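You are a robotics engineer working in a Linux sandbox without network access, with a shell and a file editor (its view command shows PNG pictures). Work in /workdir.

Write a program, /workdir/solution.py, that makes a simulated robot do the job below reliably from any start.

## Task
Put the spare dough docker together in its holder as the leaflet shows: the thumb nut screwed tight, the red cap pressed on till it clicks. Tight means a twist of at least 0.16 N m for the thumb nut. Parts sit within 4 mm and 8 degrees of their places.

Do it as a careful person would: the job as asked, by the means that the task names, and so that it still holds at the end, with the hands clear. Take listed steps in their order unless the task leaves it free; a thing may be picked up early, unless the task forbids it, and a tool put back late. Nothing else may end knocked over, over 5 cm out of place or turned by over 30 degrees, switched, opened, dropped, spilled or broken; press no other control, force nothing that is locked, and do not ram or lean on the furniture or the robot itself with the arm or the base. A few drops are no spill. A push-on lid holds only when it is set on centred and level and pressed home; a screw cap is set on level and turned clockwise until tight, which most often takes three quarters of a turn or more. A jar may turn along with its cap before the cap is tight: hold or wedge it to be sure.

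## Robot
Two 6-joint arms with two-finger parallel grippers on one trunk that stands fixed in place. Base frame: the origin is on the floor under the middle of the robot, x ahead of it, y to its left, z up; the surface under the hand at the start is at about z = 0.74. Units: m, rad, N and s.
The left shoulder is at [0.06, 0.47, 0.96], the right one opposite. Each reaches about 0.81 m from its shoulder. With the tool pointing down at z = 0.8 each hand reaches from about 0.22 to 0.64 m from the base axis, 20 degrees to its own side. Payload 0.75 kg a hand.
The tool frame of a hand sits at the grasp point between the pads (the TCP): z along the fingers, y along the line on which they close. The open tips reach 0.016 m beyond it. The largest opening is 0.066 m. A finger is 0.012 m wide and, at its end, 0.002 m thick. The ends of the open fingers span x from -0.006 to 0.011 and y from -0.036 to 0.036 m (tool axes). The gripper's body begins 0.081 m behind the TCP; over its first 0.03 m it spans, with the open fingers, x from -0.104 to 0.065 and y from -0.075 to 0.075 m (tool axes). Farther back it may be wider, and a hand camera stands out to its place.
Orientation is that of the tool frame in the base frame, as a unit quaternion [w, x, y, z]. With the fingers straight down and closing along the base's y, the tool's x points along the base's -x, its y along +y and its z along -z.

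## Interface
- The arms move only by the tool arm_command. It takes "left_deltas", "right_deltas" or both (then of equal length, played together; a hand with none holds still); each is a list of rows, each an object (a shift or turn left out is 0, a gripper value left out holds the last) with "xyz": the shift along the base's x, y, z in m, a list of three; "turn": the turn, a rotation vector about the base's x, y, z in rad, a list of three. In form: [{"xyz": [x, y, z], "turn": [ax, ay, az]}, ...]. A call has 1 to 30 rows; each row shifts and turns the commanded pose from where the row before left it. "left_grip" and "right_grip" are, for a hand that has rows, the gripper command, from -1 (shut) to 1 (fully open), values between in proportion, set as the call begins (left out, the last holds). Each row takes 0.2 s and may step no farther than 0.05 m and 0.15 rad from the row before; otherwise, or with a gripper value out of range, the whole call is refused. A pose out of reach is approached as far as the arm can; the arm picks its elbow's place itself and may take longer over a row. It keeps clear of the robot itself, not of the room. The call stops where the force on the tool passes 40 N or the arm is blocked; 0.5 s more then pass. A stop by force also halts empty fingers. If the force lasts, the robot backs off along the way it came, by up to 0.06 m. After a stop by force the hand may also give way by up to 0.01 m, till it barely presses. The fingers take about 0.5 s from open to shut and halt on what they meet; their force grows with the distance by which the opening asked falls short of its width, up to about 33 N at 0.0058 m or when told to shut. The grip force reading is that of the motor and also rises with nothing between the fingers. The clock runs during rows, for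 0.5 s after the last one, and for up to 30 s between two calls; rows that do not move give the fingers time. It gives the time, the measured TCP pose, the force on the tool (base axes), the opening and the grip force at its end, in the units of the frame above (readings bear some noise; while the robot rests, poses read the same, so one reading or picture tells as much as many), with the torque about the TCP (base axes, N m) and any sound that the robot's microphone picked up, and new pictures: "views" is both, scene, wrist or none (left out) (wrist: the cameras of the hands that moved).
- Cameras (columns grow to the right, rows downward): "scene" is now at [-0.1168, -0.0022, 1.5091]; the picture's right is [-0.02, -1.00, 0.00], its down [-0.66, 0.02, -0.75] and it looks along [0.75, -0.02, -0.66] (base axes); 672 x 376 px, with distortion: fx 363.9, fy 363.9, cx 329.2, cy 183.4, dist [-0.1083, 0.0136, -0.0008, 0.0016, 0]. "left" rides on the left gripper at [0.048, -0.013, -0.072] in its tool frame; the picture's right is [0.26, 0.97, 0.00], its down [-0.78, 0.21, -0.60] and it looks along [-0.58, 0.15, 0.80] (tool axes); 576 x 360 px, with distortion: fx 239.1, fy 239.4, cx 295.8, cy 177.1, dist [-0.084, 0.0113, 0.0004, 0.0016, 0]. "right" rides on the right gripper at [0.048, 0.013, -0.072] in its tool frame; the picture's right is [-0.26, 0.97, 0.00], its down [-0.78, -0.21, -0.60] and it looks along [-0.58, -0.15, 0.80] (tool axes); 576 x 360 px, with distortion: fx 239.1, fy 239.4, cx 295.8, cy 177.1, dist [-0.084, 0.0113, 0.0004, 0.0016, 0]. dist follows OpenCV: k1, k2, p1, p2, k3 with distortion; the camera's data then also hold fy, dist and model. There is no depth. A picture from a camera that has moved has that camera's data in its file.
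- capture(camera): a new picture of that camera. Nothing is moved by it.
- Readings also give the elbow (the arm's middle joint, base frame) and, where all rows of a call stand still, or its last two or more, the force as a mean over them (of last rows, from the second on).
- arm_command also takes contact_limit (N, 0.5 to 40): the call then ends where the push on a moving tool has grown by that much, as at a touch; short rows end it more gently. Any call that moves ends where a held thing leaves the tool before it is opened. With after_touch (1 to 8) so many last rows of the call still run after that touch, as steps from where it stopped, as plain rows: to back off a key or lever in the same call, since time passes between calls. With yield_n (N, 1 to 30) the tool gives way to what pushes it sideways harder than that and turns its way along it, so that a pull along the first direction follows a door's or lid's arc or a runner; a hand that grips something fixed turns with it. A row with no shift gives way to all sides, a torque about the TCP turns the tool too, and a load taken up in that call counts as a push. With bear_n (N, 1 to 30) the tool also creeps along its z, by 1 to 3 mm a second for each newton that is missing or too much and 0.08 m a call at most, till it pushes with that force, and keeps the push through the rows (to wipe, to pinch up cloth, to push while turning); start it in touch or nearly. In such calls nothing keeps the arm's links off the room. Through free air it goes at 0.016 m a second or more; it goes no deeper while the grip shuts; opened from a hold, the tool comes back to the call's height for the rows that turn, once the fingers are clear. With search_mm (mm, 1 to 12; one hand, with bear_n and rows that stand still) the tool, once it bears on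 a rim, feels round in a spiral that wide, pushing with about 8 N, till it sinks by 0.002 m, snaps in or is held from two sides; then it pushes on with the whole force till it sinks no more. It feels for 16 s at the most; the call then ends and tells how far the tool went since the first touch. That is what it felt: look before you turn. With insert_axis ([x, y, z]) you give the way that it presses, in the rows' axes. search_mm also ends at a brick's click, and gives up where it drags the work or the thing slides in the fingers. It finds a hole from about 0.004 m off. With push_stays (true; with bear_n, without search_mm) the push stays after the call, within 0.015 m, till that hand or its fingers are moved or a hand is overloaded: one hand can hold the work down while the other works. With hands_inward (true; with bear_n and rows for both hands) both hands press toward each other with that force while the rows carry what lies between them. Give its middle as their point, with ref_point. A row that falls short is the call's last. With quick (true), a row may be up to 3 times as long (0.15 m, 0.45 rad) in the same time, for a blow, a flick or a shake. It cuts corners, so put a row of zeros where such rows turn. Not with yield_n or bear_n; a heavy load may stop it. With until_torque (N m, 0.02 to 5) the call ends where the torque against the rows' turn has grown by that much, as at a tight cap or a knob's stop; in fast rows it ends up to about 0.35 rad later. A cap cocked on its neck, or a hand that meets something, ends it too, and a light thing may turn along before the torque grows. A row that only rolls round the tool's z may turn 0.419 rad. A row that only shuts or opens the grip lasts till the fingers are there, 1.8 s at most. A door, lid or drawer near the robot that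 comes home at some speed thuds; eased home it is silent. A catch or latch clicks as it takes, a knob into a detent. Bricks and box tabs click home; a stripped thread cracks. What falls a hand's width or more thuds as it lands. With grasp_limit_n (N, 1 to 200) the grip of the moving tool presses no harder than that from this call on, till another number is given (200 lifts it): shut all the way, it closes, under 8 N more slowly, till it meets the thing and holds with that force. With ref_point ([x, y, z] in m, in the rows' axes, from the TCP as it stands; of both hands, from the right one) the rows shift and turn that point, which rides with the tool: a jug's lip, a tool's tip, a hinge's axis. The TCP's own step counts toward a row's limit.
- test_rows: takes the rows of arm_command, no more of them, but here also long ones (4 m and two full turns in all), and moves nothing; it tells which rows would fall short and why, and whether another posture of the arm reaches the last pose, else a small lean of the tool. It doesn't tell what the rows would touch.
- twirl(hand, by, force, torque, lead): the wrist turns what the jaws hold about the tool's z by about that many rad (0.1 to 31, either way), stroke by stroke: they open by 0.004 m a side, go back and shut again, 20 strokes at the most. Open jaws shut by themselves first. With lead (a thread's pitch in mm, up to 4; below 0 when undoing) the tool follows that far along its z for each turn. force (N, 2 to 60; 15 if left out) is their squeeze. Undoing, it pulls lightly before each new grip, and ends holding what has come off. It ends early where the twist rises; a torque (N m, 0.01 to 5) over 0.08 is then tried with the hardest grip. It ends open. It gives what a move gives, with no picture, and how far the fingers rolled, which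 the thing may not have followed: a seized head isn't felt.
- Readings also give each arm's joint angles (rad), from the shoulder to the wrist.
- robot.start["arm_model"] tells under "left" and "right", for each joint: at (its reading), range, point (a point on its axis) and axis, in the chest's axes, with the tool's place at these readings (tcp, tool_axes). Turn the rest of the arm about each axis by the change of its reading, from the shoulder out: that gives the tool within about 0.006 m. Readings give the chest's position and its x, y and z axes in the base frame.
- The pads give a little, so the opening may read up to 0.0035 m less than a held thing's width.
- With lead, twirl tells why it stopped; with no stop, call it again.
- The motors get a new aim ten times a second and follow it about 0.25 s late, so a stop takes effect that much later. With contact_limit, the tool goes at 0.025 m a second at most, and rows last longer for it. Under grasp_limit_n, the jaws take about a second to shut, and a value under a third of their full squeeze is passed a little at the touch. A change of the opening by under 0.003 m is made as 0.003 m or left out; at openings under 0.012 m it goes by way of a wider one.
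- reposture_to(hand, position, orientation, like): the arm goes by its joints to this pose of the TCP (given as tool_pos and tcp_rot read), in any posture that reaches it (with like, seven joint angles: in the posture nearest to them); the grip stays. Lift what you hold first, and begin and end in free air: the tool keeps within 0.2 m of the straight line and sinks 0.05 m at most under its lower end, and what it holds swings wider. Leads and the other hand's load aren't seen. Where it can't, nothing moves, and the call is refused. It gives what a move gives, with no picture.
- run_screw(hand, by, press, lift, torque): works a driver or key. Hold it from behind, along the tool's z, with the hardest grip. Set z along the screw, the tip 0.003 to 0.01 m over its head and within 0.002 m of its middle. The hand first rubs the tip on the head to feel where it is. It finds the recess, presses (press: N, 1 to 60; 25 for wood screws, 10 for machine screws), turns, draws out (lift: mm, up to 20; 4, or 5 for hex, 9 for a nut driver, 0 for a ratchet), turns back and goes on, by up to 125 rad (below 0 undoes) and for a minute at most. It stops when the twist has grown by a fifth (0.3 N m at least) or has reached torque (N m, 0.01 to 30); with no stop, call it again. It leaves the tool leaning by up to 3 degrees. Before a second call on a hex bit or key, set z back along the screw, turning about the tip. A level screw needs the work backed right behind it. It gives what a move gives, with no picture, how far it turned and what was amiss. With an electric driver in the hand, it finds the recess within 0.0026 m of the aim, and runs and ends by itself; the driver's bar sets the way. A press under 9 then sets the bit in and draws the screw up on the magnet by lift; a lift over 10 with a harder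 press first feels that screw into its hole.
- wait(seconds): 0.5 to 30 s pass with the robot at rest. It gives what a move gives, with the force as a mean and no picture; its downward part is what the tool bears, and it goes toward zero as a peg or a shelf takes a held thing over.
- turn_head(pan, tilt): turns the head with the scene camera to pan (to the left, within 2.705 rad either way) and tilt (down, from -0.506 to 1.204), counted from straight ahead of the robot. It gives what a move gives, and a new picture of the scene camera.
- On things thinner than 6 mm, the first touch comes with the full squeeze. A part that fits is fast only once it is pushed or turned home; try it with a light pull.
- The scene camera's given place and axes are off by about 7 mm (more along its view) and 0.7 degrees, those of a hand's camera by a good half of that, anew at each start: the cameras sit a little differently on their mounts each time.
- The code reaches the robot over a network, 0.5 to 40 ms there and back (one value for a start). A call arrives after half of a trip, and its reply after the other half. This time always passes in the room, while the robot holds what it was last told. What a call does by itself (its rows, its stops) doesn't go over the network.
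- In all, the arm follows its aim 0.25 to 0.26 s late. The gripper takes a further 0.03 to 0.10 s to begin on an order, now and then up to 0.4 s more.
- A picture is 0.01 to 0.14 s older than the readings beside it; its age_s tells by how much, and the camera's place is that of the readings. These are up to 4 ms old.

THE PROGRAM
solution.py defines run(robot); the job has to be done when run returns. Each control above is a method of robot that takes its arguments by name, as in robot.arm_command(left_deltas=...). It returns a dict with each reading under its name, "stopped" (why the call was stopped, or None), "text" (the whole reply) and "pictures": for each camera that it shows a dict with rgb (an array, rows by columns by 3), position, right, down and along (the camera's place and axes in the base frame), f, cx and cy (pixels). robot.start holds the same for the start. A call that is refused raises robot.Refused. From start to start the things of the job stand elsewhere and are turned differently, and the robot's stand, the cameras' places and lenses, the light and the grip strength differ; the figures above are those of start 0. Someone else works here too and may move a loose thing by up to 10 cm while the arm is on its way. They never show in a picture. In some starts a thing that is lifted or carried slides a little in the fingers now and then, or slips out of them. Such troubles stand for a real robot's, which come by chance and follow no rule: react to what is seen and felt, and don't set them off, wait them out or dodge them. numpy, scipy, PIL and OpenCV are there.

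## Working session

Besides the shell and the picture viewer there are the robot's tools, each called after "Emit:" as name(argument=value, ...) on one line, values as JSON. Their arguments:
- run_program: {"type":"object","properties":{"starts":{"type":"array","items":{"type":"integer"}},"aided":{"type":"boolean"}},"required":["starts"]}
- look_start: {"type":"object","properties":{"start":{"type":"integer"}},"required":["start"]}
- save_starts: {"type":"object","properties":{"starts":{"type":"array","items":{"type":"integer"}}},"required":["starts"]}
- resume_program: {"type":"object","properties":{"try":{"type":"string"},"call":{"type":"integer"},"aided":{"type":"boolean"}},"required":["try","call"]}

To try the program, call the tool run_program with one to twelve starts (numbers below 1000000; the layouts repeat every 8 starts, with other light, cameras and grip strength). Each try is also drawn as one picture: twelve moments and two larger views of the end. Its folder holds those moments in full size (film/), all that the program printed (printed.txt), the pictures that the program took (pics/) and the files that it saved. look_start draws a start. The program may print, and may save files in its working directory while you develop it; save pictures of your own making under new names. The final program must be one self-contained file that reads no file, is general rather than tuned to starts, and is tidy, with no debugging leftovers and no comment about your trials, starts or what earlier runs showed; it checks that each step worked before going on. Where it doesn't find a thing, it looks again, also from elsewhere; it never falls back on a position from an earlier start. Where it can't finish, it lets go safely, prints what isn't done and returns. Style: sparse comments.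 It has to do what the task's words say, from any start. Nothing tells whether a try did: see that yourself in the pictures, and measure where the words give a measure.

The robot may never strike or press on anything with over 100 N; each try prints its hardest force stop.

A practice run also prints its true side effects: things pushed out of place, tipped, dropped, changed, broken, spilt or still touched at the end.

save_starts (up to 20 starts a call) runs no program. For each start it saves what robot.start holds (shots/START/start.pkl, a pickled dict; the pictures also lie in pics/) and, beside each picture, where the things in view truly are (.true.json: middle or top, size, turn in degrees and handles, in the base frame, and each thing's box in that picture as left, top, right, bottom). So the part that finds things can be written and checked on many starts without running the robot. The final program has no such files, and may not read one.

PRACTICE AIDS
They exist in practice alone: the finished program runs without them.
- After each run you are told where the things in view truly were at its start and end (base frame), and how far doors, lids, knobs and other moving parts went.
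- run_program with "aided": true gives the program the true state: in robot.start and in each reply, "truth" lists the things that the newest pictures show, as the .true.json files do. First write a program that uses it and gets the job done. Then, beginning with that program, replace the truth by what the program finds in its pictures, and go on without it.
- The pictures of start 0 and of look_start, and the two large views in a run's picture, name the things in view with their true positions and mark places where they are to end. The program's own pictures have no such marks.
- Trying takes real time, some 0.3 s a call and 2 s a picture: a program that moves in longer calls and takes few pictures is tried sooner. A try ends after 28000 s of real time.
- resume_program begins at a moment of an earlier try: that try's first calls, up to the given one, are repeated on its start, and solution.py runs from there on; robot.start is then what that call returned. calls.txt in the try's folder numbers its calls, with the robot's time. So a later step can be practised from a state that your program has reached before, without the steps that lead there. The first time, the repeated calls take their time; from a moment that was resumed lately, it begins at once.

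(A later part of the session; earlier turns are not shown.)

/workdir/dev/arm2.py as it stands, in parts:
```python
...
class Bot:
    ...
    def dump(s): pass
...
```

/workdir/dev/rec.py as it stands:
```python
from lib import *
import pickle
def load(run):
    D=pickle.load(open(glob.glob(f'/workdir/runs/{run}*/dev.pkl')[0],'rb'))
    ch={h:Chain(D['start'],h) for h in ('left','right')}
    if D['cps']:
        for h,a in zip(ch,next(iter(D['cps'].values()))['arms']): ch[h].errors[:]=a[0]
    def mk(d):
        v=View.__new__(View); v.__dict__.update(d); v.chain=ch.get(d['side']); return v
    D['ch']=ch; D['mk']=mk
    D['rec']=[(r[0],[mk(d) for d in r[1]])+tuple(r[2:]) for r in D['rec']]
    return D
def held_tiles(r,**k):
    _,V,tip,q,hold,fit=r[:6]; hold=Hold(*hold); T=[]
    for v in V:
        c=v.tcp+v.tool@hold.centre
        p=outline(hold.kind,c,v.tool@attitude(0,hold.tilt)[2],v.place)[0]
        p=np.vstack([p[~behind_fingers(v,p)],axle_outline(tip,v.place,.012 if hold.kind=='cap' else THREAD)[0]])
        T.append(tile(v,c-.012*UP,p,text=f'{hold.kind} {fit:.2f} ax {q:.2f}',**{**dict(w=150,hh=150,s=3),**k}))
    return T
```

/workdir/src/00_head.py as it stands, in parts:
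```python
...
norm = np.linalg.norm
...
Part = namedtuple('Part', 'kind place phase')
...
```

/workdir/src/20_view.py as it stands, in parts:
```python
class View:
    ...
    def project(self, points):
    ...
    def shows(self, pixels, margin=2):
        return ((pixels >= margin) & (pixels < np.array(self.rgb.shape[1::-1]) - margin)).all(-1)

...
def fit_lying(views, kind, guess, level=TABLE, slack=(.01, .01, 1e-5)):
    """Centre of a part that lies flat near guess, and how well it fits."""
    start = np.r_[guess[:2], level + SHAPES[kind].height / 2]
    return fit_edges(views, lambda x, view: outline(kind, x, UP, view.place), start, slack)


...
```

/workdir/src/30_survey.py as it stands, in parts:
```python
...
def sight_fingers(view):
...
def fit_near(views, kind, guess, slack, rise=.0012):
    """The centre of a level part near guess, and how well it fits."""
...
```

Emit:
run_program(starts=[24,25,26,27,28,29,30,31], aided=true)

```text
start 24: the program ran to its end; ended at 867 s after 638 calls; force stops 1, the hardest at 40 N; side effects: none; picture: runs/019_start24/film.png
truly, at the start (base frame, m): brass bush middle [0.665, -0.129, 0.744], turned -69.0 degrees; spiked wheel middle [0.421, 0.05, 0.745], turned -72.0 degrees; wheel spacer middle [0.48, -0.125, 0.744], turned -65.0 degrees; spiked wheel middle [0.421, 0.158, 0.745], turned -59.0 degrees; wheel spacer middle [0.548, -0.141, 0.744], turned -106.0 degrees; spiked wheel middle [0.475, 0.254, 0.745], turned -92.0 degrees; wheel spacer middle [0.518, -0.361, 0.744], turned -82.0 degrees; spiked wheel middle [0.525, 0.021, 0.745], turned -48.0 degrees; wheel spacer middle [0.535, -0.207, 0.744], turned -79.0 degrees; spiked wheel middle [0.563, 0.134, 0.745], turned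 -75.0 degrees; wheel spacer middle [0.59, -0.274, 0.744], turned -83.0 degrees; spiked wheel middle [0.6, 0.237, 0.745], turned -36.0 degrees; brass bush middle [0.607, -0.228, 0.744], turned -76.0 degrees; thumb nut middle [0.356, -0.3, 0.746], turned -129.0 degrees; axle cap middle [0.547, -0.299, 0.748], turned -114.0 degrees; docker frame middle [0.626, -0.07, 0.838], turned -90.0 degrees
truly, at the end (base frame, m): brass bush middle [0.536, -0.07, 0.893], turned -85.0 degrees; spiked wheel middle [0.536, -0.07, 0.809], turned -66.0 degrees; wheel spacer middle [0.536, -0.07, 0.818], turned -70.0 degrees; spiked wheel middle [0.536, -0.069, 0.79], turned -64.0 degrees; wheel spacer middle [0.536, -0.07, 0.874], turned -115.0 degrees; spiked wheel middle [0.536, -0.069, 0.827], turned -124.0 degrees; wheel spacer middle [0.535, -0.069, 0.856], turned -57.0 degrees; spiked wheel middle [0.535, -0.069, 0.865], turned -32.0 degrees; wheel spacer middle [0.536, -0.069, 0.799], turned -69.0 degrees; spiked wheel middle [0.536, -0.07, 0.884], turned -88.0 degrees; wheel spacer middle [0.536, -0.069, 0.837], turned -64.0 degrees; spiked wheel middle [0.535, -0.069, 0.846], turned -64.0 degrees; thumb nut middle [0.535, -0.07, 0.906], turned -121.0 degrees; axle cap middle [0.535, -0.07, 0.923], turned -93.0 degrees; docker frame middle [0.626, -0.071, 0.838], turned -91.0 degrees
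                                                                                                                                                                                                                                                                                                                                                                                                                                                                                                                                                                                                                                                                                                                                                                                                                                                                                                                                                                                                                                                                                                                                                                                                                                                                                                                                                                                                                                                                                                                                                                                                                                                                                                                                                                                                                                                                                                                                                                                                                                                                                                                                                                                                                                                                                                                                                                                                                                                                                                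                                                              
DONE calls 633 clock 867.4 real 3012

start 25: the program ran to its end; ended at 946 s after 677 calls; force stops 0; side effects: none; picture: runs/019_start25/film.png
truly, at the start (base frame, m): brass bush middle [0.647, -0.11, 0.744], turned -117.0 degrees; spiked wheel middle [0.453, 0.054, 0.745], turned -116.0 degrees; wheel spacer middle [0.438, -0.065, 0.744], turned -87.0 degrees; spiked wheel middle [0.463, 0.176, 0.745], turned -105.0 degrees; wheel spacer middle [0.381, -0.038, 0.744], turned -103.0 degrees; spiked wheel middle [0.478, 0.386, 0.745], turned -43.0 degrees; wheel spacer middle [0.391, -0.153, 0.744], turned -60.0 degrees; spiked wheel middle [0.58, 0.123, 0.745], turned -75.0 degrees; wheel spacer middle [0.5, -0.108, 0.744], turned -34.0 degrees; spiked wheel middle [0.586, 0.241, 0.745], turned -38.0 degrees; wheel spacer middle [0.55, -0.088, 0.744], turned -78.0 degrees; spiked wheel middle [0.583, 0.391, 0.745], turned -50.0 degrees; brass bush middle [0.597, -0.043, 0.744], turned -88.0 degrees; thumb nut middle [0.522, -0.32, 0.746], turned -118.0 degrees; axle cap middle [0.6, -0.242, 0.748], turned -68.0 degrees; docker frame middle [0.626, 0.03, 0.838], turned -90.0 degrees
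truly, at the end (base frame, m): spiked wheel middle [0.535, 0.03, 0.809], turned -115.0 degrees; wheel spacer middle [0.535, 0.03, 0.856], turned -86.0 degrees; spiked wheel middle [0.535, 0.03, 0.827], turned -107.0 degrees; spiked wheel middle [0.535, 0.03, 0.846], turned -86.0 degrees; spiked wheel middle [0.535, 0.03, 0.884], turned -35.0 degrees; spiked wheel middle [0.535, 0.03, 0.79], turned -56.0 degrees; wheel spacer middle [0.535, 0.03, 0.874], turned -65.0 degrees; spiked wheel middle [0.535, 0.03, 0.865], turned -86.0 degrees; brass bush middle [0.535, 0.029, 0.893], turned -66.0 degrees; thumb nut middle [0.536, 0.03, 0.906], turned -89.0 degrees; axle cap middle [0.536, 0.03, 0.923], turned -46.0 degrees; dough docker leaflet middle [0.805, 0.3, 0.873], turned -105.0 degrees
                                                                                                                                                                                                                                                                                                                                                                                                                                                                                                                                                                                                                                                                                                                                                                                                                                                                                                                                                                                                                                                                                                                                                                                                                                                                                                                                                                                                                                                                                                                                                                                                                                                             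                                                                                                                                                                                                                                                                                                                                                                                                                                                                                                                                                                                                                                                                                                                                                                                                                                                                                                 
DONE calls 673 clock 945.6 real 3476

start 26: the program ran to its end; ended at 107 s after 95 calls; force stops 0; side effects: none; picture: runs/019_start26/film.png
truly, at the start (base frame, m): brass bush middle [0.467, 0.029, 0.744], turned -51.0 degrees; spiked wheel middle [0.449, 0.152, 0.745], turned -50.0 degrees; wheel spacer middle [0.54, -0.201, 0.744], turned -104.0 degrees; spiked wheel middle [0.467, 0.251, 0.745], turned -53.0 degrees; wheel spacer middle [0.423, -0.099, 0.744], turned -69.0 degrees; spiked wheel middle [0.405, 0.363, 0.745], turned -57.0 degrees; wheel spacer middle [0.529, -0.296, 0.744], turned -84.0 degrees; spiked wheel middle [0.68, 0.198, 0.745], turned -61.0 degrees; wheel spacer middle [0.515, -0.05, 0.744], turned -96.0 degrees; spiked wheel middle [0.586, 0.199, 0.745], turned -59.0 degrees; wheel spacer middle [0.444, -0.047, 0.744], turned -45.0 degrees; spiked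 wheel middle [0.613, 0.326, 0.745], turned -20.0 degrees; brass bush middle [0.653, -0.098, 0.744], turned -82.0 degrees; thumb nut middle [0.362, -0.185, 0.746], turned -107.0 degrees; axle cap middle [0.644, -0.313, 0.748], turned -66.0 degrees; docker frame middle [0.626, 0.03, 0.838], turned -90.0 degrees
truly, at the end (base frame, m): spiked wheel middle [0.449, 0.152, 0.745], turned -50.0 degrees; wheel spacer middle [0.54, -0.201, 0.744], turned -104.0 degrees; spiked wheel middle [0.467, 0.251, 0.745], turned -53.0 degrees; wheel spacer middle [0.423, -0.099, 0.744], turned -69.0 degrees; spiked wheel middle [0.405, 0.363, 0.745], turned -57.0 degrees; wheel spacer middle [0.529, -0.296, 0.744], turned -84.0 degrees; spiked wheel middle [0.68, 0.198, 0.745], turned -61.0 degrees; wheel spacer middle [0.515, -0.05, 0.744], turned -96.0 degrees; spiked wheel middle [0.586, 0.199, 0.745], turned -59.0 degrees; wheel spacer middle [0.444, -0.047, 0.744], turned -45.0 degrees; spiked wheel middle [0.613, 0.326, 0.745], turned -20.0 degrees; brass bush middle [0.653, -0.098, 0.744], turned -82.0 degrees; thumb nut middle [0.362, -0.185, 0.746], turned -107.0 degrees; axle cap middle [0.644, -0.313, 0.748], turned -66.0 degrees
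                                                                                                                                                                                                                                                                                                                                                                                                                                                                                                                                                                                                                                                                                                                                                                                                                                                                                                                                                                                                                                                                                                                                                                                                                                                                                                                                                                                                                                                                                                                                                                                                                                                                                                                                                                                                                                                                                                                                                                                                                                                                                                                                                                                                                                                                                                                                                                                                                                                                                                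       
FAILED at 0: Trouble(Setback('the bush is not where it was')) calls 95 clock 106.8 real 116

start 27: the program ran to its end; ended at 149 s after 136 calls; force stops 0; side effects: none; picture: runs/019_start27/film.png
truly, at the start (base frame, m): brass bush middle [0.527, -0.029, 0.744], turned -101.0 degrees; spiked wheel middle [0.419, 0.128, 0.745], turned -104.0 degrees; wheel spacer middle [0.583, -0.196, 0.744], turned -107.0 degrees; spiked wheel middle [0.446, 0.261, 0.745], turned -94.0 degrees; wheel spacer middle [0.49, -0.118, 0.744], turned -109.0 degrees; spiked wheel middle [0.361, 0.281, 0.745], turned -43.0 degrees; wheel spacer middle [0.397, -0.189, 0.744], turned -67.0 degrees; spiked wheel middle [0.512, 0.139, 0.745], turned -77.0 degrees; wheel spacer middle [0.485, -0.056, 0.744], turned -61.0 degrees; spiked wheel middle [0.638, 0.197, 0.745], turned -74.0 degrees; wheel spacer middle [0.426, -0.057, 0.744], turned -42.0 degrees; spiked wheel middle [0.589, 0.382, 0.745], turned -47.0 degrees; brass bush middle [0.663, -0.17, 0.744], turned -100.0 degrees; thumb nut middle [0.525, -0.24, 0.746], turned -93.0 degrees; axle cap middle [0.557, -0.147, 0.748], turned -86.0 degrees; docker frame middle [0.626, 0.03, 0.838], turned -90.0 degrees
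truly, at the end (base frame, m): spiked wheel middle [0.419, 0.128, 0.745], turned -104.0 degrees; wheel spacer middle [0.583, -0.196, 0.744], turned -107.0 degrees; spiked wheel middle [0.446, 0.261, 0.745], turned -94.0 degrees; wheel spacer middle [0.49, -0.118, 0.744], turned -109.0 degrees; spiked wheel middle [0.361, 0.281, 0.745], turned -43.0 degrees; wheel spacer middle [0.397, -0.189, 0.744], turned -67.0 degrees; spiked wheel middle [0.512, 0.139, 0.745], turned -77.0 degrees; wheel spacer middle [0.485, -0.056, 0.744], turned -61.0 degrees; spiked wheel middle [0.638, 0.197, 0.745], turned -74.0 degrees; wheel spacer middle [0.426, -0.057, 0.744], turned -42.0 degrees; spiked wheel middle [0.589, 0.382, 0.745], turned -47.0 degrees; brass bush middle [0.682, -0.153, 0.744], turned -128.0 degrees; thumb nut middle [0.525, -0.24, 0.746], turned -93.0 degrees
                                                                                                                                                                                                                                                                                                                                                                                                                                                                                                                                                                                                                                                                                                                                                                                                                                                                                                                                                                                                                                                                                                                                                                                                                                                                                                                                                                                                                                                                                                                                                                             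                                                                                                                                                                                                                                                                                                                                                                                                                                                                                                                                                                                                                                                                                                                                                                                                                                                                                                                         
FAILED at 0: Trouble(Setback('the bush is not where it was')) calls 136 clock 149.0 real 158

start 28: the program ran to its end; ended at 560 s after 516 calls; force stops 0; side effects: none; picture: runs/019_start28/film.png
truly, at the start (base frame, m): brass bush middle [0.607, -0.146, 0.744], turned -80.0 degrees; spiked wheel middle [0.428, 0.047, 0.745], turned -95.0 degrees; wheel spacer middle [0.468, -0.086, 0.744], turned -97.0 degrees; spiked wheel middle [0.426, 0.132, 0.745], turned -56.0 degrees; wheel spacer middle [0.467, -0.274, 0.744], turned -92.0 degrees; spiked wheel middle [0.473, 0.275, 0.745], turned -71.0 degrees; wheel spacer middle [0.395, -0.199, 0.744], turned -107.0 degrees; spiked wheel middle [0.671, 0.095, 0.745], turned -68.0 degrees; wheel spacer middle [0.517, -0.198, 0.744], turned -61.0 degrees; spiked wheel middle [0.527, 0.11, 0.745], turned -42.0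 degrees; wheel spacer middle [0.666, -0.158, 0.744], turned -79.0 degrees; spiked wheel middle [0.607, 0.237, 0.745], turned -35.0 degrees; brass bush middle [0.578, -0.223, 0.744], turned -97.0 degrees; thumb nut middle [0.577, -0.325, 0.746], turned -80.0 degrees; axle cap middle [0.687, -0.236, 0.748], turned -102.0 degrees; docker frame middle [0.626, -0.07, 0.838], turned -90.0 degrees
truly, at the end (base frame, m): spiked wheel middle [0.534, -0.07, 0.79], turned -84.0 degrees; spiked wheel middle [0.535, -0.07, 0.827], turned -30.0 degrees; spiked wheel middle [0.535, -0.07, 0.809], turned -95.0 degrees; wheel spacer middle [0.534, -0.07, 0.799], turned -79.0 degrees; spiked wheel middle [0.535, -0.07, 0.846], turned -92.0 degrees; wheel spacer middle [0.535, -0.071, 0.856], turned -49.0 degrees; spiked wheel middle [0.527, 0.11, 0.745], turned -42.0 degrees; wheel spacer middle [0.534, -0.071, 0.874], turned -82.0 degrees; spiked wheel middle [0.534, -0.07, 0.865], turned -64.0 degrees; brass bush middle [0.534, -0.07, 0.78], turned -91.0 degrees; thumb nut middle [0.577, -0.325, 0.746], turned -80.0 degrees; axle cap middle [0.687, -0.236, 0.748], turned -102.0 degrees; docker frame middle [0.625, -0.07, 0.838], turned -90.0 degrees
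                                                                                                                                                                                                                                                                                                                                                                                                                                                                                                                                                                                                                                                                                                                                                                                                                                                                                                                                                                                                                                                                                                                                                                                                                                                                                                                                                                                                                                                                                                                                                                                                                                                                                                                                                                                                                                                                                                                                                                                                                                                                                                                                                                                                                                                                                                                                                                                                                                                                                                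    
FAILED at 11: Trouble(Setback('the wheel is not where it was')) calls 516 clock 560.3 real 772

start 29: the program ran to its end; ended at 581 s after 516 calls; force stops 0; side effects: none; picture: runs/019_start29/film.png
truly, at the start (base frame, m): brass bush middle [0.615, -0.198, 0.744], turned -68.0 degrees; spiked wheel middle [0.4, -0.062, 0.745], turned -100.0 degrees; wheel spacer middle [0.527, -0.138, 0.744], turned -114.0 degrees; spiked wheel middle [0.451, 0.125, 0.745], turned -83.0 degrees; wheel spacer middle [0.478, -0.183, 0.744], turned -114.0 degrees; spiked wheel middle [0.393, 0.227, 0.745], turned -60.0 degrees; wheel spacer middle [0.513, -0.339, 0.744], turned -69.0 degrees; spiked wheel middle [0.518, 0.027, 0.745], turned -62.0 degrees; wheel spacer middle [0.637, -0.269, 0.744], turned -67.0 degrees; spiked wheel middle [0.545, 0.157, 0.745], turned -21.0 degrees; wheel spacer middle [0.563, -0.237, 0.744], turned -75.0 degrees; spiked wheel middle [0.543, 0.265, 0.745], turned -18.0 degrees; brass bush middle [0.695, -0.258, 0.744], turned -91.0 degrees; thumb nut middle [0.599, -0.441, 0.746], turned -100.0 degrees; axle cap middle [0.656, -0.377, 0.748], turned -70.0 degrees; docker frame middle [0.626, -0.07, 0.838], turned -90.0 degrees
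truly, at the end (base frame, m): spiked wheel middle [0.534, -0.069, 0.865], turned -126.0 degrees; wheel spacer middle [0.534, -0.069, 0.874], turned -127.0 degrees; spiked wheel middle [0.534, -0.07, 0.809], turned -97.0 degrees; wheel spacer middle [0.534, -0.07, 0.818], turned -110.0 degrees; spiked wheel middle [0.534, -0.069, 0.827], turned -66.0 degrees; wheel spacer middle [0.534, -0.069, 0.837], turned -47.0 degrees; spiked wheel middle [0.534, -0.069, 0.884], turned -94.0 degrees; wheel spacer middle [0.534, -0.069, 0.856], turned -36.0 degrees; spiked wheel middle [0.534, -0.07, 0.79], turned -34.0 degrees; wheel spacer middle [0.534, -0.07, 0.799], turned -63.0 degrees; spiked wheel middle [0.534, -0.069, 0.846], turned -36.0 degrees; brass bush middle [0.695, -0.258, 0.744], turned -91.0 degrees; thumb nut middle [0.599, -0.441, 0.746], turned -100.0 degrees; axle cap middle [0.656, -0.377, 0.748], turned -70.0 degrees; dough docker leaflet middle [0.784, 0.249, 0.873], turned -101.0 degrees; docker frame middle [0.625, -0.07, 0.838], turned -90.0 degrees
                                                                                                                                                                                                                                                                                                                                                                                                                                                                                                                                                                                                                                                                                                                                                                                                                                                                                                                                                                                                                                                                                                                                                                                                                                                                                                                                                                 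                                                                                                                                                                                                                                                                                                                                                                                                                                                                                                                                                                                                                                                                                                                                                                                                                                                                                                                                                                                                                                                                                                                                    
FAILED at 12: Trouble(Setback('the bush is not where it was')) calls 510 clock 581.4 real 794

start 30: the program ran to its end; ended at 946 s after 667 calls; force stops 0; side effects: none; picture: runs/019_start30/film.png
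truly, at the start (base frame, m): brass bush middle [0.626, -0.134, 0.744], turned -108.0 degrees; spiked wheel middle [0.393, -0.028, 0.745], turned -84.0 degrees; wheel spacer middle [0.418, -0.125, 0.744], turned -81.0 degrees; spiked wheel middle [0.474, 0.062, 0.745], turned -71.0 degrees; wheel spacer middle [0.367, -0.168, 0.744], turned -56.0 degrees; spiked wheel middle [0.347, 0.133, 0.745], turned -69.0 degrees; wheel spacer middle [0.471, -0.271, 0.744], turned -94.0 degrees; spiked wheel middle [0.602, 0.019, 0.745], turned -53.0 degrees; wheel spacer middle [0.645, -0.189, 0.744], turned -55.0 degrees; spiked wheel middle [0.473, 0.157, 0.745], turned -53.0 degrees; wheel spacer middle [0.494, -0.141, 0.744], turned -45.0 degrees; spiked wheel middle [0.653, 0.299, 0.745], turned -42.0 degrees; brass bush middle [0.625, -0.307, 0.744], turned -85.0 degrees; thumb nut middle [0.391, -0.378, 0.746], turned -122.0 degrees; axle cap middle [0.588, -0.421, 0.748], turned -94.0 degrees; docker frame middle [0.626, -0.07, 0.838], turned -90.0 degrees
truly, at the end (base frame, m): brass bush middle [0.535, -0.07, 0.893], turned -112.0 degrees; spiked wheel middle [0.535, -0.07, 0.79], turned -97.0 degrees; wheel spacer middle [0.535, -0.069, 0.799], turned -89.0 degrees; spiked wheel middle [0.535, -0.07, 0.846], turned -70.0 degrees; wheel spacer middle [0.535, -0.07, 0.856], turned -68.0 degrees; spiked wheel middle [0.535, -0.07, 0.827], turned -66.0 degrees; wheel spacer middle [0.535, -0.07, 0.837], turned -88.0 degrees; spiked wheel middle [0.535, -0.07, 0.884], turned -54.0 degrees; wheel spacer middle [0.535, -0.07, 0.874], turned -18.0 degrees; spiked wheel middle [0.535, -0.07, 0.809], turned -66.0 degrees; wheel spacer middle [0.535, -0.069, 0.818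], turned -44.0 degrees; spiked wheel middle [0.535, -0.07, 0.865], turned -66.0 degrees; thumb nut middle [0.535, -0.07, 0.906], turned -98.0 degrees; axle cap middle [0.535, -0.07, 0.923], turned -59.0 degrees; docker frame middle [0.625, -0.071, 0.838], turned -91.0 degrees
                                                                                                                                                                                                                                                                                                                                                                                                                                                                                                                                                                                                                                                                                                                                                                                                                                                                                                                                                                                                                                                                                                                                                                                                                                                                                                                                                                                                                                                                                                                                                                                                                                                                                                                                                                                                                                                                                                                                                                                                                                                                                                                                                                                                          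                                                                                                                                                                                                                                                                                                                                                    
DONE calls 664 clock 945.6 real 3600

start 31: the program ran to its end; ended at 852 s after 621 calls; force stops 0; side effects: none; picture: runs/019_start31/film.png
truly, at the start (base frame, m): brass bush middle [0.599, -0.068, 0.744], turned -123.0 degrees; spiked wheel middle [0.44, 0.075, 0.745], turned -119.0 degrees; wheel spacer middle [0.453, -0.044, 0.744], turned -96.0 degrees; spiked wheel middle [0.452, 0.182, 0.745], turned -113.0 degrees; wheel spacer middle [0.423, -0.166, 0.744], turned -50.0 degrees; spiked wheel middle [0.459, 0.345, 0.745], turned -30.0 degrees; wheel spacer middle [0.374, -0.162, 0.744], turned -41.0 degrees; spiked wheel middle [0.651, 0.118, 0.745], turned -91.0 degrees; wheel spacer middle [0.537, -0.103, 0.744], turned -38.0 degrees; spiked wheel middle [0.544, 0.233, 0.745], turned -44.0 degrees; wheel spacer middle [0.42, -0.088, 0.744], turned -47.0 degrees; spiked wheel middle [0.606, 0.373, 0.745], turned -22.0 degrees; brass bush middle [0.592, -0.197, 0.744], turned -70.0 degrees; thumb nut middle [0.448, -0.279, 0.746], turned -58.0 degrees; axle cap middle [0.545, -0.27, 0.748], turned -53.0 degrees; docker frame middle [0.626, 0.03, 0.838], turned -90.0 degrees
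truly, at the end (base frame, m): spiked wheel middle [0.535, 0.031, 0.846], turned -131.0 degrees; spiked wheel middle [0.535, 0.031, 0.79], turned -120.0 degrees; spiked wheel middle [0.536, 0.031, 0.809], turned -60.0 degrees; spiked wheel middle [0.535, 0.031, 0.884], turned -80.0 degrees; wheel spacer middle [0.535, 0.031, 0.874], turned 3.0 degrees; spiked wheel middle [0.536, 0.031, 0.827], turned -56.0 degrees; wheel spacer middle [0.535, 0.031, 0.856], turned -57.0 degrees; spiked wheel middle [0.535, 0.031, 0.865], turned -57.0 degrees; brass bush middle [0.535, 0.032, 0.893], turned -23.0 degrees; thumb nut middle [0.536, 0.032, 0.906], turned -38.0 degrees; axle cap middle [0.536, 0.032, 0.923], turned -35.0 degrees
                                                                                                                                                                                                                                                                                                                                                                                                                                                                                                                                                                                                                                                                                                                                                                                                                                                                                                                                                                                                                                                                                                                                                                                                                                                                                                                                                                                                                                                                                                                                                                                                                                                                                                                             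                                                                                                                                                                                                                                                                                                                                                                                                                                                                                                                                                                                                                                                                                                                                                                                                                                 
DONE calls 619 clock 851.6 real 2801
```

```bash
cd /workdir; for s in 24 25 26 27 28 29 30 31; do echo "--- $s"; grep -E -B1 "SETB|  ! " runs/019_start$s/printed.txt | grep -v '^--' | sed -E 's/  +/ /g; s/ e\[[^]]*\]//' | cut -c1-170 | head -8; done
```

```text
--- 24
 sink #333 r552 [-0.2 0.1 -0.3] F[-1.8 0.5 4.2] Tz-0.06 w44.0
 ! 335 arm_command ['stops so far: 1, the hardest at 40 N', 'stopped in row 1 (left hand): the force on the tool passed its limit at 40 N (the readings are from after the
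 shut (trim [0.2 0.4]) #335 r553 [ 1.7 -1.1 3. ] F[ 0.6 -0.2 0.1] Tz0.07 w39.0
 ! 336 arm_command ['stops so far: 1, the hardest at 40 N'] None
SETBACK the wheel could not be gripped
 ! 337 reposture_to ['stops so far: 1, the hardest at 40 N'] None
 ! 338 reposture_to ['stops so far: 1, the hardest at 40 N'] None
 ! 339 reposture_to ['stops so far: 1, the hardest at 40 N'] None
--- 25
 shut (trim [ 0.3 -0.4]) #190 r270 [-0.2 2.2 -0.3] F[-2.1 0.2 0.3] Tz0.00 w0.0
SETBACK the spacer could not be gripped
 press 12 #669 r3430 [-1.2 -0.2 0.4] F[-1.2 0.4 8.9] Tz-0.04 w0.0
 ! 670 arm_command ['heard: snap'] None
--- 26
 lying #42 right [ 651. -100.7 743. ] d[-7.7 -5.9 -1.5] ph 0.0 q 0.16 yaw 0 clr 4 T[2. 2.7 1. ] yaw -82.0 tilt 0
SETBACK the bush is not where it was
 lying #52 right [654.7 -97.9 744.3] d[-6.5 -5.1 -0.2] ph 0.0 q 0.19 yaw 0 clr 4 T[-1.7 -0.1 -0.3] yaw -82.0 tilt 0
SETBACK the bush is not where it was
 lying #62 right [655.1 -97.6 744. ] d[-6.1 -4.9 -0.5] ph 0.0 q 0.20 yaw 0 clr 4 T[-2.1 -0.4 -0. ] yaw -82.0 tilt 0
SETBACK the bush is not where it was
 lying #72 right [654.8 -97.7 744. ] d[-6.4 -4.9 -0.5] ph 0.0 q 0.19 yaw 0 clr 4 T[-1.8 -0.3 -0. ] yaw -82.0 tilt 0
SETBACK the bush is not where it was
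--- 27
SETBACK the hand cameras could not be matched to the table
 shut (trim [-0.2 0. ]) #82 r90 [-1.2 -0.5 -3.7] F[-2.1 0.7 0.7] Tz-0.07 w0.0
SETBACK the bush could not be gripped
 lying #93 right [ 679.1 -146.4 743.4] d[-8.2 -1.6 -1.1] ph 0.0 q 0.15 yaw -0 clr 0 T[ 2.9 -6.6 0.6] yaw -128.0 tilt 0
SETBACK the bush is not where it was
 lying #103 right [ 678.3 -152. 743. ] d[-8.5 -7. -1.5] ph 0.0 q 0.22 yaw 15 clr 0 T[ 3.7 -1. 1. ] yaw -128.0 tilt 0
SETBACK the bush is not where it was
 lying #113 right [ 679. -146. 743.] d[-8.1 -1.3 -1.5] ph 0.0 q 0.22 yaw -0 clr 0 T[ 3. -7. 1.] yaw -128.0 tilt 0
--- 28
 shut (trim [0. 0.8]) #243 r346 [ 4.4 -1.8 7.2] F[-0.4 0.1 1.6] Tz0.04 w0.0
SETBACK the wheel could not be gripped
 lying #463 left [523.8 109.1 743.5] d[ 0.9 2.3 -1.5] ph 0.2 q 0.36 yaw 11 clr 4 T[3.2 0.9 1.5] yaw -42.0 tilt 0
SETBACK the wheel is not where it was
 lying #473 left [523.4 109.8 743.5] d[ 0.6 1.6 -1.5] ph 1.2 q 0.33 yaw 11 clr 4 T[3.6 0.2 1.5] yaw -42.0 tilt 0
SETBACK the wheel is not where it was
 lying #483 left [523.3 109.6 743.5] d[ 0.5 1.4 -1.5] ph 0.9 q 0.30 yaw 11 clr 4 T[3.7 0.4 1.5] yaw -42.0 tilt 0
SETBACK the wheel is not where it was
--- 29
 lying #457 right [ 708.4 -253.1 743. ] d[-8.1 3.4 -1.5] ph 0.0 q 0.31 yaw -15 clr 4 T[-13.4 -4.9 1. ] yaw -91.0 tilt 0
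SETBACK the bush is not where it was
 lying #467 right [ 708.6 -252. 743. ] d[-8. 4.7 -1.5] ph 0.0 q 0.21 yaw 14 clr 4 T[-13.6 -6. 1. ] yaw -91.0 tilt 0
SETBACK the bush is not where it was
 lying #477 right [ 708.5 -249.9 743. ] d[-8.1 6.7 -1.5] ph 0.0 q 0.30 yaw 14 clr 4 T[-13.5 -8.1 1. ] yaw -91.0 tilt 0
SETBACK the bush is not where it was
 lying #487 right [ 708. -249.7 743. ] d[-8.3 6.8 -1.5] ph 0.0 q 0.26 yaw 14 clr 4 T[-13. -8.3 1. ] yaw -91.0 tilt 0
SETBACK the bush is not where it was
--- 30
 shut (trim [-0.1 0.4]) #80 r106 [ 1.2 -0.1 2.5] F[ 0. -0.4 0.4] Tz0.03 w32.8
 ! 81 arm_command ['stopped in row 4 (left hand): the held thing left the tool; the commanded pose is now the measured one'] stopped in row 4 (left hand): the held thing 
SETBACK the left arm stopped: stopped in row 4 (left hand): the held thing left the tool; the commanded pose is now the measured one
 press 20 #660 r3558 [-1.7 -0.7 -0.3] F[ 0.4 -0.1 15.8] Tz0.01 w0.0
 ! 661 arm_command ['heard: snap'] None
--- 31
 press 20 #615 r2760 [-0.7 0.8 -0.8] F[ 2.4 -0.4 16.1] Tz0.04 w0.0
 ! 616 arm_command ['heard: snap'] None
```

```bash
cd /workdir && for s in 24 25 26 27 28 29 30 31; do echo "--- $s"; grep -E -A2 "^stock" runs/019_start$s/printed.txt; grep -c STOCK runs/019_start$s/printed.txt;  grep -E "lying" runs/019_start$s/printed.txt | sed -E 's/  +/ /g; s/ph.*q/q/; s/yaw.*T/T/; s/ yaw.*//; s/lying #[0-9]+ //; s/(right|left) \[[^]]*\]/\1/' | head -9 | tr '\n' '|'; echo; done
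```

```text
--- 24
stock [2, 6, 5, 1, 1] tip [539.2 -67.1 924. ] 0.1
  cal [ 0.8  0.1 -0.1 -3.1 -0.5 -1.3 -0.3  0.2 -0.2] [-1.6 -2.7 -0.8]
  cal [ 0.3  0.3 -0.5 -0.3 -0.8  4.1  0.4 -0.1  0.2] [ 1.7 -0.2 -4.5]
0
 right d[ 1.3 0.7 -1.2] q 0.79 T[-6.1 -3.5 0.7]| left d[ 1.6 -0.8 -1.1] q 0.62 T[-3.8 -2. 1.1]| right d[ 0.5 0.7 -0.4] q 0.86 T[-4.3 -2.6 -0.1]| left d[ 0.5 -0.7 -0.6] q 0.69 T[-3.8 -1.5 0.6]| right d[ 0.8 1.1 -0.8] q 0.88 T[-4.7 -2.8 0.3]| left d[ 1.6 -0. -1.1] q 0.53 T[-3.3 -2.5 1.1]| right d[ 0.4 0.6 -0.5] q 0.88 T[-4.8 -2.5 -0. ]| left d[ 1.8 -0. -1.5] q 0.61 T[-4.5 -3.5 1.5]| right d[ 0.9 0.5 -0.6] q 0.86 T[-6.1 -2.8 0.1]|
--- 25
stock [2, 6, 5, 1, 1] tip [531.6  27.1 924. ] -0.0
  cal [ 0.1 -0.2  0.3  0.1  0.7 -0.3  0.3  0.2 -0.2] [ 1.  -2.  -4.3]
  cal [ 1.4  0.5 -0.3 -5.2  1.4 -0.7 -0.4 -0.3  0.3] [ 4.4 -2.6 -4.2]
0
 right d[-1.7 0.7 -0.7] q 0.85 T[4.6 3.3 0.2]| left d[ 0. -0.1 -0.6] q 0.57 T[3.7 2.9 0.6]| right d[ 0.4 0.1 -1. ] q 0.89 T[4.3 3.2 0.5]| left d[ 0.1 -0.3 0.3] q 0.59 T[ 3.7 3.2 -0.3]| right d[-2.6 -5.6 -0.3] q 0.44 T[-50.4 35.3 -0.2]| right d[ 0.9 0.1 -1.5] q 0.64 T[3.4 3.8 1. ]| left d[ 0.7 -0.9 -0.8] q 0.61 T[3.2 3.4 0.8]| right d[-0.3 -1. -0.1] q 0.78 T[ 4.8 3.7 -0.4]| left d[ 1.2 0.8 -1.3] q 0.57 T[2.1 1.4 1.3]|
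--- 26
stock [2, 6, 5, 1, 1] tip [541.1  32.  924. ] 0.5
  cal [-0.3  0.7 -0.9 -0.4  0.9 -1.6 -0.2 -0.7 -0.5] [ 4.4 -4.5 -4.2]
  cal [ 2.3  1.5 -1.  -5.8 -1.5  3.8 -0.2 -1.4 -0.1] [ 2.3  0.4 -4.2]
0
 right d[-7.7 -5.9 -1.5] q 0.16 T[2. 2.7 1. ]| right d[-6.5 -5.1 -0.2] q 0.19 T[-1.7 -0.1 -0.3]| right d[-6.1 -4.9 -0.5] q 0.20 T[-2.1 -0.4 -0. ]| right d[-6.4 -4.9 -0.5] q 0.19 T[-1.8 -0.3 -0. ]| right d[-8. -6.3 -1.3] q 0.21 T[-0.3 1.2 0.8]| right d[-6.3 -5.7 -0.5] q 0.15 T[-2. 0.4 -0. ]|
--- 27
stock [2, 6, 5, 1, 1] tip [534.   37.4 924. ] 0.9
  cal [-0.2  1.3  0.2 -1.7  2.8  1.3  0.1 -0.6 -0.1] [ -7.2  -1.2 -11.2]
  cal [ 1.6  1.1 -0.5 -2.1 -1.4 -0.9  0.1 -0.6 -0. ] [  5.6  -0.6 -10. ]
0
 right d[-8.2 -5.6 -1.5] q 0.87 T[ 7.3 -3.7 1. ]| right d[-8.2 -1.6 -1.1] q 0.15 T[ 2.9 -6.6 0.6]| right d[-8.5 -7. -1.5] q 0.22 T[ 3.7 -1. 1. ]| right d[-8.1 -1.3 -1.5] q 0.22 T[ 3. -7. 1.]| right d[-8.4 -7.6 -1.5] q 0.20 T[ 3.5 -0.4 1. ]| right d[-8.9 -1.7 -0.6] q 0.22 T[ 3.7 -6.4 0.1]|
--- 28
stock [2, 6, 5, 1, 1] tip [529.4 -73.8 924. ] -0.6
  cal [ 1.9  0.2 -0.1 -4.3  0.6 -0.6 -0.4 -0.4 -0.5] [-0.5  1.6  4.2]
  cal [ 0.3  0.   0.5 -2.2  2.   2.1  0.4 -0.6  0.3] [ 1.1 -1.1 -3. ]
0
 right d[-0.7 0.7 -1.5] q 0.87 T[8.8 4.5 1. ]| left d[ 0.3 0.7 -0. ] q 0.57 T[4.9 1.7 0. ]| right d[ 0.2 1.9 -1.3] q 0.88 T[7. 1. 0.8]| left d[ 2. 0.7 -1.4] q 0.63 T[0.6 1.6 1.4]| right d[-0.7 1. -0.2] q 0.81 T[ 7.4 2.1 -0.3]| left d[ 0.4 0.7 -0.3] q 0.53 T[3.8 0.9 0.3]| left d[ 1.7 0.3 -0.5] q 0.64 T[4.3 1.5 0.5]| right d[-1.2 0.5 -1.5] q 0.89 T[9.7 3. 1. ]| left d[-1.3 0.7 -0.2] q 0.51 T[5.1 3.6 0.2]|
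--- 29
stock [2, 6, 5, 1, 1] tip [541.3 -64.7 924. ] 0.3
  cal [-0.3  0.3 -0.4 -0.8  0.6 -1.6 -0.4 -0.2 -0.5] [ 5.6 -0.6 -0.8]
  cal [-0.7  0.2 -0.6  3.  -1.2  0.6 -0.3 -0.4  0.4] [-1.2 -3.8  5. ]
0
 right d[-0.8 -0.9 1.5] q 0.51 T[-6.2 -4.5 -2. ]| left d[-0.6 -0.3 -0.7] q 0.52 T[-3.5 -4.8 0.7]| right d[-0.6 -1.4 -0.2] q 0.82 T[-6. -4. -0.3]| right d[-1.7 -0.9 -1.5] q 0.59 T[-2.3 -3.5 1.5]| right d[ 0.3 -0.5 -0.8] q 0.88 T[-6.4 -5. 0.3]| left d[-1. -0.1 -0.1] q 0.58 T[-2.2 -3.3 0.1]| right d[-0.8 -1.7 0.1] q 0.71 T[-7.2 -3.1 -0.6]| left d[-1.3 -0.5 0.3] q 0.65 T[-1.3 -4.1 -0.3]| right d[ 0.2 -0.6 1.5] q 0.47 T[-8.3 -6. -2. ]|
--- 30
stock [2, 6, 5, 1, 1] tip [540.6 -65.1 924. ] 0.6
  cal [-0.   0.1  0.  -1.6 -0.1 -0.9 -0.3  0.2 -0. ] [-1.2 -3.   1.7]
  cal [ 1.4  0.2 -0.1 -2.5 -2.2 -3.1  0.2 -0.6  0.2] [-2.8  2.1  0.1]
0
 right d[-1.2 -0.6 -1.5] q 0.67 T[-6.2 -4.3 1. ]| left d[ 1.5 -2. -1.5] q 0.68 T[-4.6 -3. 1.5]| right d[-0.6 -0.5 -1.5] q 0.62 T[-3.7 -2.8 1.5]| right d[-0.2 0.1 -1.5] q 0.83 T[-5.6 -4.1 1. ]| left d[ 2.7 -2.4 -1.4] q 0.59 T[-4.4 -2.6 1.4]| right d[-0. 0.2 -1.5] q 0.69 T[-5.9 -4.2 1. ]| left d[ 1.5 -2.1 -1.5] q 0.61 T[-4.5 -1.6 1.5]| right d[-0.4 -0.2 -0.8] q 0.84 T[-7.1 -4. 0.3]| left d[ 1.6 -1.7 -1. ] q 0.66 T[-5.7 -3.3 1. ]|
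--- 31
stock [2, 6, 5, 1, 1] tip [539.5  27.5 924. ] -0.2
  cal [-0.8  0.3 -0.6  2.7 -0.   3.5  0.2 -0.5 -0.2] [ 3.5 -0.6 -4.8]
  cal [ 0.1  0.7 -0.5 -1.5 -0.1 -2.5  0.2 -0.3 -0.1] [ 6.3  2.4 -8.2]
0
 right d[-3.5 -5. -1.5] q 0.89 T[0.3 6.8 1. ]| left d[-2.5 -0.4 -1.5] q 0.62 T[-2.9 2.5 1.5]| right d[-3. -3.3 -1.5] q 0.81 T[-0.3 4.8 1. ]| left d[-6. -1.8 0.9] q 0.41 T[-0.1 3.5 -0.9]| right d[-2.1 -2.6 -1.5] q 0.86 T[-0.9 3.1 1. ]| left d[-3.2 -0.8 -1.3] q 0.46 T[-2.9 3.4 1.3]| left d[-3.6 3. -1.5] q 0.88 T[ 0.7 -1.8 1. ]| left d[-3. -0.4 -1.5] q 0.51 T[-1.8 2.1 1.5]| right d[-2.5 -2.4 -1.5] q 0.86 T[-0.9 3.8 1. ]|
```

```bash
cd /workdir && cat > /tmp/a.py <<'EOF'
import sys; sys.path.insert(0,'/workdir/dev')
from rec import *
for s in (24,26,27,31,29,28):
    D=load(f'019_start{s}'); r=D['rec'][0]; V=r[1]
    parts=[Part(*p) for p in next(iter(D['cps'].values()))['room'][2]]
    print('==',s)
    for v in V:
        res=[];qs=[]
        for p in parts:
            if v.shows(v.project(p.place),12) and norm(p.place-v.place)<.5:
                x,q=fit_lying([v],p.kind,p.place); qs.append(q)
                if q>.72: res.append(v.project(x)-v.project(p.place))
        res=np.array(res).reshape(-1,2)
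        print(f"{v.side[0]} {len(res)}/{len(qs)} q{np.median(qs) if qs else 0:.2f} m{res.mean(0) if len(res) else ''} sd{res.std(0).mean() if len(res) else 0:.2f}",end=' | ')
    print()
EOF
python3 /tmp/a.py 2>&1 | sed -E 's/  +/ /g'
```

```text
== 24
l 5/6 q0.86 m[0.21 0.16] sd0.13 | l 6/7 q0.87 m[-0.08 -0.01] sd0.06 | l 2/3 q0.86 m[-0.36 -0.04] sd0.14 | l 3/4 q0.91 m[-0.07 0.02] sd0.07 | l 3/4 q0.82 m[-0.01 0.07] sd0.07 | l 5/6 q0.94 m[0.04 0.17] sd0.11 | l 4/5 q0.82 m[-0.04 -0.05] sd0.08 | r 6/8 q0.93 m[0.02 0.16] sd0.14 | r 6/8 q0.90 m[-0.05 0.01] sd0.03 | r 7/7 q0.91 m[ 0.33 -0.19] sd0.14 | r 8/8 q0.97 m[0.15 0.18] sd0.27 | r 7/7 q0.91 m[-0.15 0.08] sd0.17 | r 6/6 q0.90 m[-0.15 0.14] sd0.16 | r 5/5 q0.93 m[ 0.13 -0.09] sd0.08 | 
== 26
l 6/7 q0.90 m[0.68 0.36] sd0.37 | l 7/8 q0.93 m[-0.07 0.02] sd0.15 | l 5/5 q0.88 m[-0.77 -0.46] sd0.27 | l 4/5 q0.93 m[-0.91 0.42] sd0.42 | l 6/6 q0.95 m[-0.21 0.19] sd0.36 | l 6/7 q0.97 m[0.13 0.07] sd0.16 | l 4/5 q0.84 m[-0.43 -0.64] sd0.17 | r 5/6 q0.95 m[-0.34 0.27] sd0.38 | r 8/9 q0.97 m[0.12 0.14] sd0.22 | r 4/4 q0.92 m[ 0.45 -0.27] sd0.23 | r 4/5 q0.95 m[0.88 0.57] sd0.51 | r 4/4 q0.91 m[-0.13 0.44] sd0.34 | r 4/4 q0.87 m[-0.53 0.03] sd0.38 | r 4/5 q0.92 m[-0.03 -0.59] sd0.12 | 
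== 27
l 4/5 q0.84 m[0.55 0.32] sd0.20 | l 7/9 q0.91 m[-0.22 0.16] sd0.18 | l 5/5 q0.94 m[-0.2 -1.55] sd0.58 | l 5/6 q0.89 m[-0.98 1.26] sd0.91 | l 5/6 q0.87 m[0.64 0.12] sd0.25 | l 10/10 q0.97 m[ 0.02 -0.04] sd0.14 | l 4/4 q0.82 m[ 0.15 -0.3 ] sd0.24 | r 5/6 q0.94 m[-0.23 0.12] sd0.20 | r 9/9 q0.95 m[0.01 0.04] sd0.21 | r 6/6 q0.94 m[ 0.34 -0.2 ] sd0.33 | r 5/6 q0.98 m[0.28 0.57] sd0.34 | r 8/8 q0.93 m[-0.29 -0.24] sd0.30 | r 9/9 q0.88 m[-0.06 0.17] sd0.17 | r 5/5 q0.92 m[ 0.23 -1.49] sd0.14 | 
== 31
l 5/5 q0.89 m[-0.1 0.23] sd0.17 | l 6/9 q0.91 m[-0.23 0.03] sd0.24 | l 6/6 q0.90 m[-0.29 0.17] sd0.35 | l 3/5 q0.89 m[-2.28 0.04] sd0.28 | l 6/7 q0.97 m[0.01 0.15] sd0.26 | l 9/9 q0.97 m[0.08 0.08] sd0.19 | l 4/4 q0.88 m[ 0.11 -1.43] sd0.17 | r 7/8 q0.98 m[-0.64 0.16] sd0.29 | r 10/11 q0.97 m[-0.05 0.07] sd0.11 | r 5/5 q0.95 m[ 0.52 -0.16] sd0.31 | r 5/7 q0.97 m[ 0.2 -0.14] sd0.33 | r 5/5 q0.93 m[-0.82 1.35] sd0.37 | r 5/5 q0.89 m[-0.23 0.14] sd0.17 | r 7/7 q0.97 m[-0.19 -0.14] sd0.15 | 
== 29
l 4/6 q0.88 m[0.16 0.13] sd0.18 | l 7/8 q0.91 m[-0.11 0.04] sd0.14 | l 2/3 q0.86 m[-0.04 -0.09] sd0.12 | l 4/4 q0.89 m[-0.11 0.04] sd0.10 | l 4/4 q0.86 m[0.5 0.31] sd0.28 | l 4/5 q0.92 m[ 0.05 -0.06] sd0.07 | l 4/4 q0.84 m[ 0.13 -0.01] sd0.05 | r 5/6 q0.90 m[-0.09 0.27] sd0.20 | r 7/9 q0.87 m[ 0.03 -0.56] sd0.29 | r 8/9 q0.93 m[0.31 0.15] sd0.14 | r 8/8 q0.97 m[0.37 0.07] sd0.41 | r 6/6 q0.88 m[0.05 0.2 ] sd0.17 | r 6/6 q0.91 m[-0.26 -0.05] sd0.17 | r 5/5 q0.92 m[ 0. -0.06] sd0.03 | 
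== 28
l 4/5 q0.84 m[0.02 0.12] sd0.06 | l 7/7 q0.84 m[ 0.13 -0.01] sd0.22 | l 2/5 q0.70 m[-0.37 0.01] sd0.03 | l 3/4 q0.84 m[-0.17 0.14] sd0.15 | l 4/4 q0.78 m[0.1 0. ] sd0.07 | l 6/7 q0.94 m[-0.15 0.37] sd0.17 | l 4/5 q0.83 m[ 0. -0.17] sd0.08 | r 5/7 q0.93 m[ 0.03 -0. ] sd0.14 | r 8/9 q0.88 m[-0.13 0.01] sd0.20 | r 8/8 q0.94 m[ 0.37 -0.31] sd0.27 | r 8/9 q0.97 m[0.07 0.02] sd0.08 | r 7/7 q0.87 m[0.26 0.22] sd0.20 | r 6/8 q0.87 m[0.24 0.62] sd0.32 | r 6/6 q0.90 m[-0.02 0.01] sd0.10 | 
```

```bash
cd /workdir && cat > dev/obs.py <<'EOF'
"""collects pixel sightings of the table parts in all recorded hand views -> dev/obs.pkl"""
import sys; sys.path.insert(0,'/workdir/dev')
from rec import *
OUT={}
for s in range(24,32):
    D=load(f'019_start{s}')
    parts=[Part(*p) for p in next(iter(D['cps'].values()))['room'][2]]
    marks=np.array([p.place for p in parts]); here=set(range(len(parts))); obs=[]
    hist={}
    for n,k,r in D['log']:
        pass
    for r in D['rec']:
        if r[0]=='chosen':
            now=[Part(*p) for p in r[2]]
            here={i for i in here if any(norm(p.place-marks[i])<1e-6 for p in now)}
        if r[0] not in ('survey','lying'): continue
        for v in r[1]:
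            L=[]
            for i in here:
                p=parts[i]; d=norm(p.place-v.place)
                if not v.shows(v.project(p.place),25 if d<.2 else 12) or d>.5: continue
                if r[0]=='survey': x,q=fit_lying([v],p.kind,p.place)
                else:
                    x,q=fit_near([v],p.kind,p.place,.014,0.)
                if q>(.72 if r[0]=='survey' else .6): L.append((i,v.project(x),norm(x-v.place),q))
            obs.append(dict(tag=r[0],side=v.side,q=v.q,L=L,focal=v.focal,centre=v.centre,dist=v.dist,fing=sight_fingers(v) if r[0]=='survey' else []))
    OUT[s]=dict(obs=obs,marks=marks,kinds=[p.kind for p in parts],start={k:v for k,v in D['start'].items() if k!='truth'},errors={h:c.errors for h,c in D['ch'].items()})
    for pic in OUT[s]['start']['pictures'].values(): pic.pop('rgb',None)
    print(s,len(obs),sum(len(o['L']) for o in obs),flush=True)
pickle.dump(OUT,open('/workdir/dev/obs.pkl','wb'))
EOF
time python3 dev/obs.py
```

```text
24 46 158
25 46 172
26 26 71
27 26 89
28 50 170
29 50 127
30 46 135
31 44 164
real	0m33.104s
user	0m32.075s
sys	0m1.113s
```

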